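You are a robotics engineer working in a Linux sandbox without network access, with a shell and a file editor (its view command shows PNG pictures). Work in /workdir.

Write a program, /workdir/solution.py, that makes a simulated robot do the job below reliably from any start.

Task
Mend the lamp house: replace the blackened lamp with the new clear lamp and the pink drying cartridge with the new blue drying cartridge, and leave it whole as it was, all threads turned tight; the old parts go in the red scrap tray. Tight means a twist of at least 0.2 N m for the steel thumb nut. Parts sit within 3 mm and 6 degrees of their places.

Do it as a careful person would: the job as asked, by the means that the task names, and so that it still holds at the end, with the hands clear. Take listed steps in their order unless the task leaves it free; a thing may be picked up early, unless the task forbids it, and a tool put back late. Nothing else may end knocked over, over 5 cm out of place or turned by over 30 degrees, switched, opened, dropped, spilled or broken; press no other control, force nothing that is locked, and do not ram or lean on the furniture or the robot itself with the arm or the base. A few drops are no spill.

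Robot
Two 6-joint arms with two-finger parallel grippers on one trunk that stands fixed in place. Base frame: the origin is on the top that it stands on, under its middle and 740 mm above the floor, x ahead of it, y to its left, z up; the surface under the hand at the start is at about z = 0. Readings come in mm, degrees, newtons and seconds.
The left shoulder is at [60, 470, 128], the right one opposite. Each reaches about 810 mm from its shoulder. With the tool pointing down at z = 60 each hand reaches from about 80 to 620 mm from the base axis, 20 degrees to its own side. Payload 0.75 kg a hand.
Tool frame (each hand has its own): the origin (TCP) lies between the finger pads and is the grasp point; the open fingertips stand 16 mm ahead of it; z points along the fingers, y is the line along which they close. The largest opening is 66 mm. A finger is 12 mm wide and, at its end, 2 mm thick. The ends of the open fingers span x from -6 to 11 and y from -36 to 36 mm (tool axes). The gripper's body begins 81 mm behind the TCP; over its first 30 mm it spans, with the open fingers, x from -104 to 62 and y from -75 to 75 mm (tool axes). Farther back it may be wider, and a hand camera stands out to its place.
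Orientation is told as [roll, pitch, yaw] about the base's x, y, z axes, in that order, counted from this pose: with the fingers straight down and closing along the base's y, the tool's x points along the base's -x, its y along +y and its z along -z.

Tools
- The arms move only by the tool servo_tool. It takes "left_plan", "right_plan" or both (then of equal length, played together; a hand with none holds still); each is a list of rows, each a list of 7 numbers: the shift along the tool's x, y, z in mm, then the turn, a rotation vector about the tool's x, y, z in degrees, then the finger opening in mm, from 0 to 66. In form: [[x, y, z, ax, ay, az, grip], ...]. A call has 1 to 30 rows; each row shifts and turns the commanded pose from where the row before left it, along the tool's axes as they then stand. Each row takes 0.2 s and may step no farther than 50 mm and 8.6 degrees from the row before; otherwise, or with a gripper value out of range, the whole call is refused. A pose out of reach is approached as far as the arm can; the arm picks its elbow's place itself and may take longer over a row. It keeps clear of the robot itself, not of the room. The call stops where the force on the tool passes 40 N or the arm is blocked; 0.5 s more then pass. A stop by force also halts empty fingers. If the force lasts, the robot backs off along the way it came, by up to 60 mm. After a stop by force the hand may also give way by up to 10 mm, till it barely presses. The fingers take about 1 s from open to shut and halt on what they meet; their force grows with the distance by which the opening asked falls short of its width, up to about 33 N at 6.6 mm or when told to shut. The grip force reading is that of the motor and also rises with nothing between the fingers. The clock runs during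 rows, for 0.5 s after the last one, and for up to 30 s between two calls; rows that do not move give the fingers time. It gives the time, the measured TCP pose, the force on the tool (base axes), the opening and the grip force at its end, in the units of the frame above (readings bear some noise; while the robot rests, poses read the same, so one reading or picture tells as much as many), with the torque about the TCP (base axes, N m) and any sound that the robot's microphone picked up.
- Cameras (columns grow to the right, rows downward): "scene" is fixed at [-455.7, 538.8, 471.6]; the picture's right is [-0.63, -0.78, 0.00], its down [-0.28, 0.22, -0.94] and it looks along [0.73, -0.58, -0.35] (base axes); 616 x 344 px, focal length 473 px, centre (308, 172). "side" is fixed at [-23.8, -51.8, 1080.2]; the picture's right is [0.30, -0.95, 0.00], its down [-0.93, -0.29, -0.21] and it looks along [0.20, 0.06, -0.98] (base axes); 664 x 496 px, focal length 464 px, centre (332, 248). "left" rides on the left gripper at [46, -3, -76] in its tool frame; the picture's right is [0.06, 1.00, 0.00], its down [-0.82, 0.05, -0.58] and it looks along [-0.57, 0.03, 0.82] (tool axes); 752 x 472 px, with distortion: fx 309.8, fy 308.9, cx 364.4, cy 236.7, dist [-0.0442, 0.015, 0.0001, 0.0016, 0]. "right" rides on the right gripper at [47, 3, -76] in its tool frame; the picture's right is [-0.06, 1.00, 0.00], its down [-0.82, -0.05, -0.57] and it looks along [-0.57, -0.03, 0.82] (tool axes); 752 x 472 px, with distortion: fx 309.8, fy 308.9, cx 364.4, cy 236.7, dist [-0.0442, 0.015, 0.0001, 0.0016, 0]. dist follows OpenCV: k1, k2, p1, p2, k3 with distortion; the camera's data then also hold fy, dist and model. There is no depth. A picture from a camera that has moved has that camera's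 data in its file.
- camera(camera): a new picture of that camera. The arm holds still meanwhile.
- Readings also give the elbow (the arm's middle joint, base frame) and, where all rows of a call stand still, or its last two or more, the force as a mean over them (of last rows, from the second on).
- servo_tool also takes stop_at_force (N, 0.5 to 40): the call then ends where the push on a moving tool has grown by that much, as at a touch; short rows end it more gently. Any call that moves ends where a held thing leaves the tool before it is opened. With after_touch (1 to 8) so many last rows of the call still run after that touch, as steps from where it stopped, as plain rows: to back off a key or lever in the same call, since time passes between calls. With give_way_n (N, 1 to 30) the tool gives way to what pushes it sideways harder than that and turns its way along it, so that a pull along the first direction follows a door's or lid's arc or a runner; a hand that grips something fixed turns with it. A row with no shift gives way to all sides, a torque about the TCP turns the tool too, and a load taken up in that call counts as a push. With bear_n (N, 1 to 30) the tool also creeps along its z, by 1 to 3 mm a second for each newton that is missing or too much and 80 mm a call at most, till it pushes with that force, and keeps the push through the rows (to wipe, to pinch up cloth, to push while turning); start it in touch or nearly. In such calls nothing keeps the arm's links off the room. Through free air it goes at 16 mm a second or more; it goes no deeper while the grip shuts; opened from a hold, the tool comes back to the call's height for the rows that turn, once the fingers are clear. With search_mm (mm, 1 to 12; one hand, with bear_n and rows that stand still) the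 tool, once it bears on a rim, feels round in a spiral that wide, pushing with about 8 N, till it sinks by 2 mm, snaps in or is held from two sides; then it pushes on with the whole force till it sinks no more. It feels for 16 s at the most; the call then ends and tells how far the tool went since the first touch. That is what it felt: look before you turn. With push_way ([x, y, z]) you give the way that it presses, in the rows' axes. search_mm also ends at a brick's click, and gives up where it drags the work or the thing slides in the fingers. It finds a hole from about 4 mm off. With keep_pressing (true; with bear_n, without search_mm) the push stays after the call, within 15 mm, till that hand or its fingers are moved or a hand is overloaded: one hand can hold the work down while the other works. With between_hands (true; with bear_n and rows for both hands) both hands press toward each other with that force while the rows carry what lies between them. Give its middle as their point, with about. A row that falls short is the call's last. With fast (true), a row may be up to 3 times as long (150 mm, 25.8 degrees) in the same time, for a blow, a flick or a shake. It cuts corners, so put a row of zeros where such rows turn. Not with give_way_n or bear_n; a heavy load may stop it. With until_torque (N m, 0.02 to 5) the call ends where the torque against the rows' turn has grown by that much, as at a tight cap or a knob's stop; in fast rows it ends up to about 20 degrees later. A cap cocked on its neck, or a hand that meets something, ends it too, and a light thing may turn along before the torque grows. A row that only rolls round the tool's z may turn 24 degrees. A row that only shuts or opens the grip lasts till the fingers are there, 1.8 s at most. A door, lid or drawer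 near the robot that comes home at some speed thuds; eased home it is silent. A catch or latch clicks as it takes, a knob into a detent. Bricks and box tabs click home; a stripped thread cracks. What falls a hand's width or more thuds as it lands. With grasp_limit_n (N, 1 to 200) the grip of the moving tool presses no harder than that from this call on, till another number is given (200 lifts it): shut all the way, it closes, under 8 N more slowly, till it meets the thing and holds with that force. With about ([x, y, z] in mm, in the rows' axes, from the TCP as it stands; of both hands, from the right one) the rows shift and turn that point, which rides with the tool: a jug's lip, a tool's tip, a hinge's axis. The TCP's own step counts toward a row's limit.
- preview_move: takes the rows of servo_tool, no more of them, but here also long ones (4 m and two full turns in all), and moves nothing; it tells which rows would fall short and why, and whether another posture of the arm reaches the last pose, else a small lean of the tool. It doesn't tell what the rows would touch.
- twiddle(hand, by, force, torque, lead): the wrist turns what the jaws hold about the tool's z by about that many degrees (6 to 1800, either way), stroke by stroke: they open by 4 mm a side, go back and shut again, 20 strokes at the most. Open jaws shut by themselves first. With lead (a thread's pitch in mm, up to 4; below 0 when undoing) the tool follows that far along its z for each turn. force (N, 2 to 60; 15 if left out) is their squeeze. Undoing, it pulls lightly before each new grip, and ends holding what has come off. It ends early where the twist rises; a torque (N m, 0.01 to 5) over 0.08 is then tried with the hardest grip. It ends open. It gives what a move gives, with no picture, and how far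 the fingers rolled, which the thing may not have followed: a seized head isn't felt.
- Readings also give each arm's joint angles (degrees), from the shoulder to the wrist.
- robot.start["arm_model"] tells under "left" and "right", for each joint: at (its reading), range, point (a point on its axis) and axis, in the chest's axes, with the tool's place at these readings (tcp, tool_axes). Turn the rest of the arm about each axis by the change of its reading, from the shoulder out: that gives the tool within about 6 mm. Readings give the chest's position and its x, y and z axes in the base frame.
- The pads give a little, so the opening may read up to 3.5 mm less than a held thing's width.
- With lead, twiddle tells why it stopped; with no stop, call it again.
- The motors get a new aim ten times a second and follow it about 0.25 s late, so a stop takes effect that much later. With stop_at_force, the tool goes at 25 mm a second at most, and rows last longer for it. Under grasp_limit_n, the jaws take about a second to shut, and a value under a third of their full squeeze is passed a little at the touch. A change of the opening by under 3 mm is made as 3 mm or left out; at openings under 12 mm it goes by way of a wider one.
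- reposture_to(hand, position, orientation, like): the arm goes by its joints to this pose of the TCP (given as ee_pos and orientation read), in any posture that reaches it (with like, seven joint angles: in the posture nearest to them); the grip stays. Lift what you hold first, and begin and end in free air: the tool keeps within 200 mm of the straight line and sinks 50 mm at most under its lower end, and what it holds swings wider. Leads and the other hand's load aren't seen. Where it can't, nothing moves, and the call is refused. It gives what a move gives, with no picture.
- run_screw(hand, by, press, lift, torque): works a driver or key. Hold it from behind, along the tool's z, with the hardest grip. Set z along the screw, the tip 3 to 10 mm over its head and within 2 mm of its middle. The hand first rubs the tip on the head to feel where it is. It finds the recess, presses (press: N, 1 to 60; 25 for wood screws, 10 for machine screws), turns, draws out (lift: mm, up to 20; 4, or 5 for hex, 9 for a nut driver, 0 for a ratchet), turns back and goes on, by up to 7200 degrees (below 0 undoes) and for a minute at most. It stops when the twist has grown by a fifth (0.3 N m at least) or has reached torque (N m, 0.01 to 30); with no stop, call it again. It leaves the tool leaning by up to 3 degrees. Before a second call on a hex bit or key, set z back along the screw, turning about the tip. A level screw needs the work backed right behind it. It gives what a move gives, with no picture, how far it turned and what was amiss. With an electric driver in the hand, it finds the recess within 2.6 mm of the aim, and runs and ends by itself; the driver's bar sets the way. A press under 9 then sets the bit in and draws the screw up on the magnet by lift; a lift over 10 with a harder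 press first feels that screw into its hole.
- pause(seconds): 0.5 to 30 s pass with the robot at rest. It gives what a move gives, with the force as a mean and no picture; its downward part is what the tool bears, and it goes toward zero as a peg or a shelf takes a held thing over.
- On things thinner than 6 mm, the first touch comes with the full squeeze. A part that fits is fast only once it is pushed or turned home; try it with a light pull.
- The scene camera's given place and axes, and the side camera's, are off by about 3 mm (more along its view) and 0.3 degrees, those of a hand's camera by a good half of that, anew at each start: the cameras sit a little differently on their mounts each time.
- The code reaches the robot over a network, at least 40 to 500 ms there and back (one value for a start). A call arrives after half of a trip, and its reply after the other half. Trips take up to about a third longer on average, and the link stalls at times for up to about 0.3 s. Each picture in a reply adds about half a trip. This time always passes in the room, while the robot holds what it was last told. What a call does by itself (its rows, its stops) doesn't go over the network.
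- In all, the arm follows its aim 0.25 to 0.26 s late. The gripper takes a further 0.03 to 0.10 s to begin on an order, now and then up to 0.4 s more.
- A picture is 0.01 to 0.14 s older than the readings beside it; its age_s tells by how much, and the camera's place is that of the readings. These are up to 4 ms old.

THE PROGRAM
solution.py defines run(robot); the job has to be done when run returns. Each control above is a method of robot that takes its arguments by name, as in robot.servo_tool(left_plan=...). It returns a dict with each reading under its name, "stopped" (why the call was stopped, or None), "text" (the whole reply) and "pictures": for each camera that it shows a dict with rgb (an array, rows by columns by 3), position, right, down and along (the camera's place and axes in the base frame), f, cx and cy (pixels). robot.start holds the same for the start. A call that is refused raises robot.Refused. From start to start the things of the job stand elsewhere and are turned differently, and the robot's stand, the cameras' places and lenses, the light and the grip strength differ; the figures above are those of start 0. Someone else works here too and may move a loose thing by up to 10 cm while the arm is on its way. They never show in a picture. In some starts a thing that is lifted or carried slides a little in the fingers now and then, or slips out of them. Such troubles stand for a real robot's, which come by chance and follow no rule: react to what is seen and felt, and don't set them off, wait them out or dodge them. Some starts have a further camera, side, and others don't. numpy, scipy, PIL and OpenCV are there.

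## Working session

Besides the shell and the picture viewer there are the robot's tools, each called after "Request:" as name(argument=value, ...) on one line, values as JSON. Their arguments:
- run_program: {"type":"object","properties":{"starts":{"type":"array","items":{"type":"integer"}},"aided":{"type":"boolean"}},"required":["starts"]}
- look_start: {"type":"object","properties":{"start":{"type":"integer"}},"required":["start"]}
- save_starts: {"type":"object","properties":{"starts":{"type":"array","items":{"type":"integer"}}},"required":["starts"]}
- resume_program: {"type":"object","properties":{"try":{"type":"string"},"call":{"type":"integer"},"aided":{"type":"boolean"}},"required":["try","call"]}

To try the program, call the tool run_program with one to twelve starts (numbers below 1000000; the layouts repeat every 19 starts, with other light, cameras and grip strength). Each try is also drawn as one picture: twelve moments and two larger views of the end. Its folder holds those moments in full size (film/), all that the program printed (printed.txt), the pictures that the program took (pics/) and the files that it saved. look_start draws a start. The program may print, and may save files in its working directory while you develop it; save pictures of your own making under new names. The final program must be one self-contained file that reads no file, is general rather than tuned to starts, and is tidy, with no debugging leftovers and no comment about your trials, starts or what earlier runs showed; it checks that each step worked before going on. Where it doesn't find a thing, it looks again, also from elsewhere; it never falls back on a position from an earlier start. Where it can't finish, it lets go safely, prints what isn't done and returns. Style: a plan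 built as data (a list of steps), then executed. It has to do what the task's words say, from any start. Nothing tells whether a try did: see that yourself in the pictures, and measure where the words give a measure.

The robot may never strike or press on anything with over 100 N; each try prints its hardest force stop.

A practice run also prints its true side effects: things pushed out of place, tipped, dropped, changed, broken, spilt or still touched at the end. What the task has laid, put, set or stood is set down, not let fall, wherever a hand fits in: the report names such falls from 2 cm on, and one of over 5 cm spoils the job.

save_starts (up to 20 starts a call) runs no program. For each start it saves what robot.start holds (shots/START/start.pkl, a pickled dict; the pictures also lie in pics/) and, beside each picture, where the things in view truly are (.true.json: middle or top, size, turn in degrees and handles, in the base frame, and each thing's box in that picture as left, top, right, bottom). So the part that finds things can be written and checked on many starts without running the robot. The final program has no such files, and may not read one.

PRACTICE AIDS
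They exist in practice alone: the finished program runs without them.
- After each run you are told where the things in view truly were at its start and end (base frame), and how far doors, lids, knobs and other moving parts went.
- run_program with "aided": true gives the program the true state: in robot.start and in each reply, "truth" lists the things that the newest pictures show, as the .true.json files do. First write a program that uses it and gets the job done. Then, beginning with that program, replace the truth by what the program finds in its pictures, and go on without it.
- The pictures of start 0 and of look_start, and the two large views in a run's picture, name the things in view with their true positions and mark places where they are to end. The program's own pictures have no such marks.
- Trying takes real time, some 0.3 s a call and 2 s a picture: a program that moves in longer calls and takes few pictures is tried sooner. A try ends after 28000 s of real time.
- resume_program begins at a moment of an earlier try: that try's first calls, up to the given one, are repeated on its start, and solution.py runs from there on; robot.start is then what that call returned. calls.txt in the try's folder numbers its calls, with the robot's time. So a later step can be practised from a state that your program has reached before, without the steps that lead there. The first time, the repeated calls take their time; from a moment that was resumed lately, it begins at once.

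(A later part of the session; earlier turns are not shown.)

```bash
cd /workdir && ls && wc -l src/*
```

```text
__pycache__
all13.sh
all3.sh
build.py
dev.py
devlog.py
devsol.py
ed.py
exp.py
lampset.py
lg.sh
mont.py
nl.sh
ov.py
pics
runs
shots
solution.py
src
st.py
start0
state_open15.pkl
state_spares15.pkl
t1.py
t10.py
t11.py
t12.py
t13.py
t2.py
t3.py
t4.py
t5.py
t6.py
t7.py
t8.py
t9.py
v
wc.py
    76 src/a_geom.py
   446 src/b_vision.py
   269 src/c_kin.py
   235 src/d_things.py
   365 src/e_room.py
   225 src/f_eyes.py
   517 src/g_job.py
  2133 total
```

```bash
cd /workdir && cat src/a_geom.py src/b_vision.py
```

```text
from functools import cached_property, lru_cache
from itertools import product

import cv2
import numpy as np
from scipy.optimize import least_squares
from scipy.spatial import ConvexHull
from scipy.spatial.transform import Rotation

DOWN = np.diag([-1.0, 1.0, -1.0])
X, Y, Z = np.eye(3)


def unit(v):
    v = np.asarray(v, float)
    return v / (np.linalg.norm(v, axis=-1, keepdims=True) + 1e-12)


def turn(vector):
    """Rotation matrix of a rotation vector in degrees."""
    return cv2.Rodrigues(np.radians(np.asarray(vector, float)))[0]


def turn_of(R):
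    return Rotation.from_matrix(R).as_rotvec(degrees=True)


def pose(p=(0, 0, 0), R=np.eye(3)):
    T = np.eye(4)
    T[:3, :3], T[:3, 3] = R, p
    return T


def flat(x, y, yaw=0.0, z=0.0):
    return pose((x, y, z), turn(Z * yaw))


def inv(T):
    return pose(-T[:3, :3].T @ T[:3, 3], T[:3, :3].T)


def carry(T, points):
    return np.asarray(points, float) @ T[:3, :3].T + T[:3, 3]


def shifted(T, by):
    return pose(T[:3, 3] + np.asarray(by, float), T[:3, :3])


def heading(v):
    return float(np.degrees(np.arctan2(v[1], v[0])))


def angle_between(a, b):
    return float(np.degrees(np.arccos(np.clip(unit(a) @ unit(b), -1, 1))))


def swing(a, b):
    """The least rotation that takes the direction a to b."""
    return turn(unit(np.cross(a, b)) * angle_between(a, b))


def gap(A, B):
    """Distance in mm and angle in degrees between two poses."""
    return (float(np.linalg.norm(A[:3, 3] - B[:3, 3])),
            float(np.linalg.norm(turn_of(A[:3, :3].T @ B[:3, :3]))))


def between(A, B, t):
    R = A[:3, :3] @ turn(t * turn_of(A[:3, :3].T @ B[:3, :3]))
    return pose(A[:3, 3] + t * (B[:3, 3] - A[:3, 3]), R)


def squared(R):
    u, _, v = np.linalg.svd(R)
    return u @ v


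# ------------------------------------------------------------------ pictures and edge models

# The ways in which the colour may change across an edge, from outside to inside, as weights on red, green, blue.
LIGHT, DARK, COOL = (0.33, 0.34, 0.33), (-0.33, -0.34, -0.33), (-1.6, 0.0, 1.6)
TONES = {"light": [LIGHT], "dark": [DARK], "green": [(-1.0, 1.5, -0.5)], "cool": [COOL], "blue": [(-1.0, -0.3, 1.0)],
         "red": [(1.0, -1.0, -0.3)], "pink": [(1.0, -1.0, -0.3), (-0.7, 0.3, 0.9)], "brass": [(1.0, 0.3, -1.3)],
         "any": [LIGHT, DARK], "steel": [LIGHT, COOL], "neutral": [LIGHT, DARK, COOL]}
TONE_NAMES = list(TONES)
TONE_WEIGHTS = np.array([(ways * 3)[:3] for ways in TONES.values()], np.float32)
FAR = 90.0

# Bounds on the logarithms of red over green, blue over red, and green, less those of the table.
COLOURS = {"table": ((-0.06, -0.08, -0.75), (0.06, 0.065, 0.3)), "pale": ((-0.14, 0.075, -0.35), (0.03, 0.34, 2)),
           "white": ((-0.14, 0.09, 0.08), (0.03, 0.34, 2)), "grey": ((-0.14, 0.06, -0.75), (0.04, 0.34, 0.7)),
           "dark": ((-0.2, -0.05, -9), (0.2, 0.42, -0.5)), "blue": ((-0.6, 0.38, -9), (0.0, 9, 1)),
           "green": ((-9, -9, -9), (-0.3, 0.75, 1)), "red": ((0.45, -9, -9), (9, -0.25, 1)),
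           "dim": ((-0.14, 0.075, -9), (0.03, 0.4, -0.05)),
           "brass": ((0.03, -9, -1.2), (0.45, -0.17, 1)), "pink": ((0.12, -0.35, -1), (0.5, 0.12, 1))}


class View:
    """A picture with its lens and its camera's pose."""

    def __init__(self, picture):
        self.rgb = np.ascontiguousarray(picture["rgb"][..., :3])
        self.h, self.w = self.rgb.shape[:2]
        self.f = np.array([picture["f"], picture.get("fy") or picture["f"]], float)
        self.c = np.array([picture["cx"], picture["cy"]], float) - 0.5
        dist = picture.get("dist")
        self.dist = np.zeros(5) if dist is None else np.asarray(dist, float)
        axes = np.array([picture["right"], picture["down"], picture["along"]], float).T
        self.T = pose(picture["position"], squared(axes))
        self.smooth = cv2.GaussianBlur(self.rgb.astype(np.float32), (0, 0), 0.7)
        self.hidden = np.zeros((self.h, self.w), np.uint8)
        self.blockers = []

    @property
    def eye(self):
        return self.T[:3, 3]

    def project(self, points):
        q = (np.asarray(points, float) - self.eye) @ self.T[:3, :3]
        depth = np.maximum(q[..., 2], 1e-3)
        x, y = np.clip(q[..., 0] / depth, -3, 3), np.clip(q[..., 1] / depth, -3, 3)
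        k1, k2, p1, p2, k3 = self.dist
        r2 = x * x + y * y
        radial = 1 + r2 * (k1 + r2 * (k2 + r2 * k3))
        bent = np.stack([x * radial + 2 * p1 * x * y + p2 * (r2 + 2 * x * x),
                         y * radial + p1 * (r2 + 2 * y * y) + 2 * p2 * x * y], -1)
        return bent * self.f + self.c

    def rays(self, pixels):
        K = np.array([[self.f[0], 0, self.c[0]], [0, self.f[1], self.c[1]], [0, 0, 1]])
        xy = cv2.undistortPoints(np.asarray(pixels, float).reshape(-1, 1, 2), K, self.dist)[:, 0]
        return unit(np.c_[xy, np.ones(len(xy))] @ self.T[:3, :3].T)

    def on_level(self, pixels, z):
        rays = self.rays(pixels)
        return self.eye + rays * ((z - self.eye[2]) / np.minimum(rays[:, 2], -1e-3))[:, None]

    def shows(self, pixels, margin=2):
        u, v = pixels[..., 0], pixels[..., 1]
        inside = (u >= margin) & (v >= margin) & (u < self.w - 1 - margin) & (v < self.h - 1 - margin)
        col, row = np.clip(u, 0, self.w - 1).astype(int), np.clip(v, 0, self.h - 1).astype(int)
        return inside & (self.hidden[row, col] == 0)

    def sees(self, points):
        """Which points are in the picture, with none of the known bodies in front of them."""
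        seen = self.shows(self.project(points))
        for shape, T in self.blockers:
            if seen.any():
                back = inv(T)
                seen[seen] = ~shape.covers(carry(back, points[seen]), carry(back, self.eye))
        return seen

    def colours(self, pixels):
        pixels = np.asarray(pixels, np.float32)
        grid = pixels.reshape(-1, pixels.shape[-2], 2) if pixels.ndim > 2 else pixels[None]
        found = cv2.remap(self.smooth, grid[..., 0], grid[..., 1], cv2.INTER_LINEAR,
                          borderMode=cv2.BORDER_REPLICATE)
        return found.reshape(pixels.shape[:-1] + (3,))

    def outline(self, points):
        """Mask of the convex outline of some points."""
        mask = np.zeros((self.h, self.w), np.uint8)
        hull = cv2.convexHull(np.round(self.project(points)).astype(np.int32))
        return cv2.fillConvexPoly(mask, hull, 1)

    def hide(self, points, grow=3):
        self.hidden |= cv2.dilate(self.outline(points), np.ones((2 * grow + 1,) * 2, np.uint8))

    @cached_property
    def classes(self):
        """For each named colour, how well each pixel has it, judged against the colour of the table."""
        r, g, b = np.log(self.smooth + 4).transpose(2, 0, 1)
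        tint = np.stack([r - g, b - r, g], -1)
        pixels = np.mgrid[0:self.w:7, 0:self.h:7].reshape(2, -1).T
        near = (np.abs(self.on_level(pixels, 0)[:, :2]) < 550).all(1)
        u, w, light = (some := tint[pixels[:, 1], pixels[:, 0]]).T
        some = some[near & (np.abs(u) < 0.2) & (w > -0.38) & (light > 4.5)]
        if len(some):
            alike = (np.abs(some[::6, None] - some) < (0.02, 0.03, 0.12)).all(-1).sum(1)
            tint = tint - some[::6][np.argmax(alike * np.exp(-some[::6, 1] / 0.08))]
        maps = {name: np.clip((np.minimum(tint - low, high - tint) / (0.04, 0.04, 0.15)).min(-1) + 0.5, 0, 1)
                for name, (low, high) in COLOURS.items()}
        return dict(maps, ground=np.maximum(maps["table"], maps["red"]))


class Shape:
    """The edges of a thing in its own frame, and the solids that may hide them."""

    KINDS = ("fixed", "rims", "rods", "boxes", "blocks", "drums", "glasses")

    def __init__(self, step=2.5):
        self.step = step
        for name in self.KINDS:
            setattr(self, name, [])

    def __add__(self, other):
        both = Shape(self.step)
        for name in self.KINDS:
            setattr(both, name, getattr(self, name) + getattr(other, name))
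        return both

    def moved(self, by):
        x, y, z = by = np.asarray(by, float)
        new = Shape(self.step)
        new.fixed = [rows + np.r_[by, np.zeros(7)] for rows in self.fixed]
        new.rims = [(centre + by, *rest) for centre, *rest in self.rims]
        for name in ("rods", "drums", "glasses"):
            setattr(new, name, [(a + x, b + y, c + z, d + z, *rest) for a, b, c, d, *rest in getattr(self, name)])
        for name in ("boxes", "blocks"):
            setattr(new, name, [(low + by, high + by, *rest) for low, high, *rest in getattr(self, name)])
        return new

    def distance(self, points):
        """How far points are from the solids, up to FAR; below 0 inside."""
        drums = self.drums + self.glasses
        bounds = np.array(self.blocks + [((x - r, y - r, z0), (x + r, y + r, z1)) for x, y, z0, z1, r in drums])
        near = ((points > bounds.min((0, 1)) - FAR) & (points < bounds.max((0, 1)) + FAR)).all(-1)
        p, result = points[near], np.full(points.shape[:-1], FAR)
        parts = [np.abs(p - (low + high) / 2) - (high - low) / 2 for low, high in self.blocks]
        parts += [np.c_[np.hypot(p[:, 0] - x, p[:, 1] - y) - r, np.abs(p[:, 2] - (z0 + z1) / 2) - (z1 - z0) / 2]
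                  for x, y, z0, z1, r in drums]
        result[near] = np.min([np.linalg.norm(np.maximum(d, 0), axis=1) + np.minimum(d.max(1), 0) for d in parts], 0)
        return np.minimum(result, FAR)

    def _rows(self, points, along, out, tone):
        points = np.asarray(points, float)
        fill = np.ones((len(points), 1))
        return np.c_[points, fill * along, fill * out, fill * TONE_NAMES.index(tone)]

    def _line(self, a, b, out, tone):
        a, b = np.asarray(a, float), np.asarray(b, float)
        n = max(2, int(np.linalg.norm(b - a) / self.step))
        return self._rows(a + np.outer((np.arange(n) + 0.5) / n, b - a), unit(b - a), np.asarray(out, float), tone)

    def line(self, a, b, out, tone):
        self.fixed.append(self._line(a, b, out, tone))
        return self

    def _spokes(self, radius):
        n = max(14, int(2 * np.pi * radius / self.step * 1.5))
        t = np.arange(n) * 2 * np.pi / n
        return np.c_[np.cos(t), np.sin(t), 0 * t]

    def ring(self, x, y, z, radius, tone):
        """The border of a level disc."""
        out = self._spokes(radius)
        self.fixed.append(self._rows((x, y, z) + radius * out, np.cross(Z, out), out, tone))
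        return self

    def rim(self, x, y, z, radius, way, tone, band=False):
        """The outline of a cylinder's upper (way 1) or lower (-1) end; with band, a line round its flank."""
        self.rims.append((np.array([x, y, z], float), radius, way, tone, band))
        return self

    def rod(self, x, y, z0, z1, radius, tone=None, clear=False):
        """An upright cylinder; with a tone, its two flanks are edges; a clear one hides nothing."""
        if tone:
            self.rods.append((x, y, z0, z1, radius, tone))
        (self.glasses if clear else self.drums).append((x, y, z0, z1, radius))
        return self

    def box(self, low, high, tone=None, fillet=0.0, solid=True):
        """A box; with a tone, its silhouette is an edge."""
        low, high = np.asarray(low, float), np.asarray(high, float)
        if tone:
            self.boxes.append((low, high, tone, fillet))
        if solid:
            self.blocks.append((low + 0.6 * fillet, high - 0.6 * fillet))
        return self

    def _silhouettes(self, eye):
        for centre, radius, way, tone, band in self.rims:
            spokes = self._spokes(radius)
            points = centre + radius * spokes
            sight = unit(eye - points)
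            flank, end = (sight * spokes).sum(1), sight[:, 2] * way
            keep = flank > 0.15 if band else flank * end < 0
            out = Z * way + spokes * (0 if band else 1)
            yield self._rows(points[keep], np.cross(Z, spokes[keep]), out[keep], tone)
        for x, y, z0, z1, radius, tone in self.rods:
            away = np.array([eye[0] - x, eye[1] - y, 0.0])
            distance = np.linalg.norm(away)
            if distance > 1.2 * radius:
                for side in (-1, 1):
                    out = turn(Z * side * np.degrees(np.arccos(radius / distance))) @ away / distance
                    yield self._line((x, y, z0) + radius * out, (x, y, z1) + radius * out, out, tone)
        for low, high, tone, fillet in self.boxes:
            middle, half = (low + high) / 2, (high - low) / 2
            for i, j, k in ((0, 1, 2), (1, 2, 0), (2, 0, 1)):
                for a, b in ((1, 1), (1, -1), (-1, 1), (-1, -1)):
                    na, nb, along = np.eye(3)[j] * a, np.eye(3)[k] * b, np.eye(3)[i]
                    centre = middle + na * (half[j] - fillet) + nb * (half[k] - fillet)
                    da, db = (eye - centre) @ na - fillet, (eye - centre) @ nb - fillet
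                    if da * db < 0:
                        out = unit(na * abs(db) + nb * abs(da))
                        reach = along * (half[i] - fillet - 1)
                        yield self._line(centre + fillet * out - reach, centre + fillet * out + reach, out, tone)

    def covers(self, points, eye):
        way = eye - points
        start = points + unit(way) * 1.2
        way = np.where(np.abs(way) < 1e-6, 1e-6, way)
        covered = np.zeros(len(points), bool)
        for low, high in self.blocks:
            a, b = (low + 0.25 - start) / way, (high - 0.25 - start) / way
            covered |= np.maximum(np.minimum(a, b).max(1), 0) < np.minimum(np.maximum(a, b).min(1), 1)
        for x, y, z0, z1, radius in self.drums:
            off = start[:, :2] - (x, y)
            a, b = (way[:, :2] ** 2).sum(1), (off * way[:, :2]).sum(1)
            root = np.sqrt(np.maximum(b * b - a * ((off ** 2).sum(1) - (radius - 0.25) ** 2), 0))
            s, t = (z0 + 0.25 - start[:, 2]) / way[:, 2], (z1 - 0.25 - start[:, 2]) / way[:, 2]
            enter = np.maximum(np.maximum((-b - root) / a, np.minimum(s, t)), 0)
            covered |= enter < np.minimum(np.minimum((-b + root) / a, np.maximum(s, t)), 1)
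        return covered

    def edges(self, view, T):
        """Edge points that the view should show: own coordinates, pixels, outward normals, tones."""
        eye = carry(inv(T), view.eye)
        rows = np.vstack(self.fixed + list(self._silhouettes(eye)) + [np.zeros((0, 10))])
        rows = rows[~self.covers(rows[:, :3], eye)]
        at = view.project(carry(T, rows[:, :3]))
        along = view.project(carry(T, rows[:, :3] + 0.2 * rows[:, 3:6])) - at
        out = view.project(carry(T, rows[:, :3] + 0.2 * rows[:, 6:9])) - at
        normal = unit(along) @ [[0, 1], [-1, 0]]
        normal *= np.where((normal * out).sum(1) < 0, -1, 1)[:, None]
        keep = view.sees(carry(T, rows[:, :3])) & (np.linalg.norm(rows[:, :3] - eye, axis=1) > 40)
        return rows[keep, :3], at[keep], normal[keep], rows[keep, 9].astype(int)


def edge_strength(view, at, normal, tones, offsets):
    """Contrast of the expected kind, at offsets along each edge's normal."""
    spots = at[:, None] + normal[:, None] * np.asarray(offsets, float)[None, :, None]
    inner, outer = view.colours(spots - normal[:, None]), view.colours(spots + normal[:, None])
    return np.einsum("nkc,nwc->nkw", inner - outer, TONE_WEIGHTS[tones]).max(2) * view.shows(spots, 1)


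def nearest_edges(view, at, normal, tones, reach):
    """Offset along the normal to the best edge in reach, and that edge's strength."""
    offsets = np.arange(-reach - 0.5, reach + 0.75, 0.5)
    strength = edge_strength(view, at, normal, tones, offsets)
    left, mid, right = strength[:, :-2], strength[:, 1:-1], strength[:, 2:]
    peaks = np.where((mid >= left) & (mid > right), np.maximum(mid, 0), 0)
    best = np.argmax(np.sqrt(peaks) * np.exp(-0.5 * (offsets[1:-1] / reach) ** 2), 1)
    each = np.arange(len(at))
    a, b, c = left[each, best], mid[each, best], right[each, best]
    fine = np.clip(0.25 * (a - c) / np.minimum(a - 2 * b + c, -1e-6), -0.25, 0.25)
    return offsets[1:-1][best] + fine, peaks[each, best]


def nudged(T, step):
    return T @ pose(step[:3], turn(step[3:]))


class Fit:
    """A pose, the share of its edges that the pictures bear out, their number, and how far it is from the guess."""

    def __init__(self, T, share=0.0, count=0, doubt=None, surprise=0.0):
        self.T, self.share, self.count, self.doubt, self.surprise = T, share, count, doubt, surprise


def fit_shape(views, shape, guess, sigma, reaches=(6, 4, 3, 2, 2), start=None):
    """Pull a shape onto the pictures' edges; sigma is the doubt about the guess in its own axes."""
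    T = guess if start is None else start
    prior = np.diag(1 / np.square(np.asarray(sigma, float)))
    fit = Fit(T)
    for reach in reaches:
        found = []
        for view in views:
            points, at, normal, tones = shape.edges(view, T)
            if len(points):
                offset, strength = nearest_edges(view, at, normal, tones, reach)
                found.append((view, points, at + normal * offset[:, None], normal, strength))
        if not found:
            return Fit(T)
        strength = np.concatenate([f[4] for f in found])
        trust = np.clip((strength - 4) / 16, 0, 1)

        def misses(S):
            return np.concatenate([((v.project(carry(S, p)) - goal) * n).sum(1) for v, p, goal, n, _ in found])

        miss = misses(T)
        slopes = np.stack([(misses(nudged(T, 0.01 * e)) - miss) / 0.01 for e in np.eye(6)], 1)
        off = inv(guess) @ T
        off = np.r_[off[:3, 3], turn_of(off[:3, :3])]
        step = np.zeros(6)
        for scale in reach * np.array([0.8, 0.5, 0.35, 0.3]):
            weight = trust / (1 + ((miss + slopes @ step) / scale) ** 2) ** 2 / (0.8 * reach)
            normal_matrix = slopes.T @ (slopes * weight[:, None]) + prior
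            step = -np.linalg.solve(normal_matrix, slopes.T @ (weight * miss) + prior @ off)
        T = nudged(T, step)
        good = (np.abs(miss + slopes @ step) < 1.2) & (strength > 7)
        fit = Fit(T, float(good.mean()), int(good.sum()), np.linalg.inv(normal_matrix), (off + step) @ prior @ (off + step))
    return fit


def best_shifts(view, shape, T, reach, count=3):
    """The shifts in the picture, up to reach pixels, under which the shape's edges match best."""
    points, at, normal, tones = shape.edges(view, T)
    size = 2 * reach + 1
    score = np.zeros((size, size), np.float32)
    soft = cv2.GaussianBlur(view.smooth, (0, 0), 1.2)
    slopes = [np.pad(cv2.Sobel(soft, cv2.CV_32F, *d) * (view.hidden == 0)[..., None] / 4, [(reach,) * 2] * 2 + [(0, 0)])
              for d in ((1, 0), (0, 1))]
    for (u, v), n, tone in zip(np.round(at).astype(int), normal.astype(np.float32), tones):
        du, dv = (s[v:v + size, u:u + size] @ TONE_WEIGHTS[tone, :len(TONES[TONE_NAMES[tone]])].T for s in slopes)
        score += np.clip((-(du * n[0] + dv * n[1]) - np.abs(du * n[1] - dv * n[0])).max(2), 0, 14)
    shifts = []
    for _ in range(count):
        v, u = np.unravel_index(np.argmax(score), score.shape)
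        shifts.append(np.array([u - reach, v - reach], float))
        cv2.circle(score, (int(u), int(v)), 6, -1, -1)
    return carry(T, points.mean(0) if len(points) else np.zeros(3)), shifts


def best_fit(view, shape, guess, sigma, starts):
    fits = [fit_shape([view], shape, guess, sigma, (9, 7, 5, 4, 3, 2, 2), start) for start in starts]
    return max(fits, key=lambda fit: fit.count * fit.share / (1 + fit.surprise / 40))


def seek_shape(view, shape, guess, sigma, reach, level=False):
    """Fit a shape that may lie up to reach pixels from where it is expected."""
    middle, shifts = best_shifts(view, shape, guess, reach)
    at = view.project(middle)
    slopes = (view.project(middle + np.array([X, Y])) - at).T
    starts = [guess]
    for shift in shifts:
        if level:
            starts.append(shifted(guess, np.r_[np.linalg.solve(slopes.T @ slopes + 0.1 * np.eye(2), slopes.T @ shift), 0]))
        else:
            starts.append(pose(view.eye, swing(*view.rays([at, at + shift]))) @ pose(-view.eye) @ guess)
    return best_fit(view, shape, guess, sigma, starts)


class Patches:
    """Coloured spots on a thing and on the table round it, for finding it anywhere in a picture."""

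    UNKNOWN = 0.4

    def __init__(self):
        self.groups = {}

    def add(self, group, points, normals):
        """A group is named by its colour, and by a further word if that colour has several."""
        rows = np.c_[points, np.broadcast_to(unit(normals), np.shape(points))]
        self.groups[group] = np.vstack([self.groups.get(group, np.zeros((0, 6))), rows])
        return self

    def face(self, group, xs, ys, zs, normal):
        return self.add(group, np.array(list(product(xs, ys, zs)), float), normal)

    def barrel(self, group, radius, zs):
        for angle in range(0, 360, 45):
            out = turn(Z * angle)[0]
            self.add(group, [0.8 * radius * out + Z * z for z in zs], out)
        return self

    def disc(self, group, radius, z, way=1, x=0.0):
        return self.add(group, [(x, 0, z) + radius * turn(Z * angle)[0] for angle in range(0, 360, 72)], Z * way)

    def resting(self, rest):
        new = Patches()
        for group, rows in self.groups.items():
            new.add(group, carry(rest, rows[:, :3]), rows[:, 3:] @ rest[:3, :3].T)
        return new

    def surround(self, group, outline, margin):
        """Add spots of the ground round an outline."""
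        low, high = outline.min(0), outline.max(0)
        xs, ys = (np.linspace(low[i], high[i], 7)[1::2] for i in (0, 1))
        for way, edge in ((-1, low - margin), (1, high + margin)):
            self.face(group, xs, edge[1:2], [0], Y * way * high[2] + Z * margin)
            self.face(group, edge[:1], ys, [0], X * way * high[2] + Z * margin)
        return self

    def evidence(self, view, places, careful):
        """How strongly a picture speaks for the thing being at each of the places (x, y, yaw)."""
        cos, sin = np.cos(np.radians(places[:, 2:])), np.sin(np.radians(places[:, 2:]))

        def turned(v):
            return np.stack([cos * v[:, 0] - sin * v[:, 1], sin * v[:, 0] + cos * v[:, 1], 0 * cos + v[:, 2]], -1)

        total = np.zeros(len(places))
        for group, rows in self.groups.items():
            points = turned(rows[:, :3]) + places[:, None] * (1, 1, 0)
            facing = np.clip((turned(rows[:, 3:]) * unit(view.eye - points)).sum(-1) - 0.1, 0, 0.4)
            at = view.project(points)
            seen = view.sees(points) if careful else view.shows(at)
            col, row = np.clip(np.round(at), 0, (view.w - 1, view.h - 1)).astype(int).transpose(2, 0, 1)
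            match = np.where(seen, view.classes[group.split()[0]][row, col], self.UNKNOWN)
            mean = ((match * facing).sum(1) + 0.02 * self.UNKNOWN) / (facing.sum(1) + 0.02)
            total += np.log((mean + 0.06) / (self.UNKNOWN + 0.06))
        return total / len(self.groups)

    def search(self, views, cell, yaws, allowed):
        """The best place (x, y, yaw) and the evidence for it; the first group's colour gives the seeds."""
        def rate(places, careful):
            return sum(np.maximum(self.evidence(view, places, careful), -0.25) for view in views)

        group, rows = next(iter(self.groups.items()))
        anchors = rows[np.linspace(0, len(rows) - 1, 3).astype(int), :3]
        seeds = [np.zeros((0, 3))]
        for view, anchor in product(views, anchors):
            pixels = np.argwhere((view.classes[group.split()[0]] > 0.5) & (view.hidden == 0))[:, ::-1]
            if len(pixels):
                spots = view.on_level(pixels[::1 + len(pixels) // 8000], anchor[2])
                spots = np.unique(np.round(spots / (cell, cell, 0.1)), axis=0) * (cell, cell, 0.1)
                spots = spots[view.sees(spots) & (np.abs(spots) < 800).all(1)]
                seeds += [(spots - turn(Z * yaw) @ anchor) * (1, 1, 0) + Z * yaw for yaw in yaws]
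        seeds = np.unique(np.round(np.vstack(seeds) / (cell, cell, 1)), axis=0) * (cell, cell, 1)
        seeds = seeds[allowed(seeds[:, :2])]
        if not len(seeds):
            return None, 0.0
        scores = np.concatenate([rate(chunk, False) for chunk in np.array_split(seeds, 1 + len(seeds) // 4000)])
        places = seeds[np.argsort(-scores)[:300]]
        random, spread = np.random.default_rng(0), np.array([cell, cell, yaws[1] - yaws[0]]) * 0.6
        for shrink in (1.0, 0.7, 0.45, 0.25):
            places = places[np.argsort(-rate(places, True))[:10]]
            places = np.vstack([places, (places + random.normal(size=(24, 1, 3)) * spread * shrink).reshape(-1, 3)])
            places = places[allowed(places[:, :2])]
        scores = rate(places, True)
        return places[scores > scores.max() - 0.02][0], float(scores.max())
```

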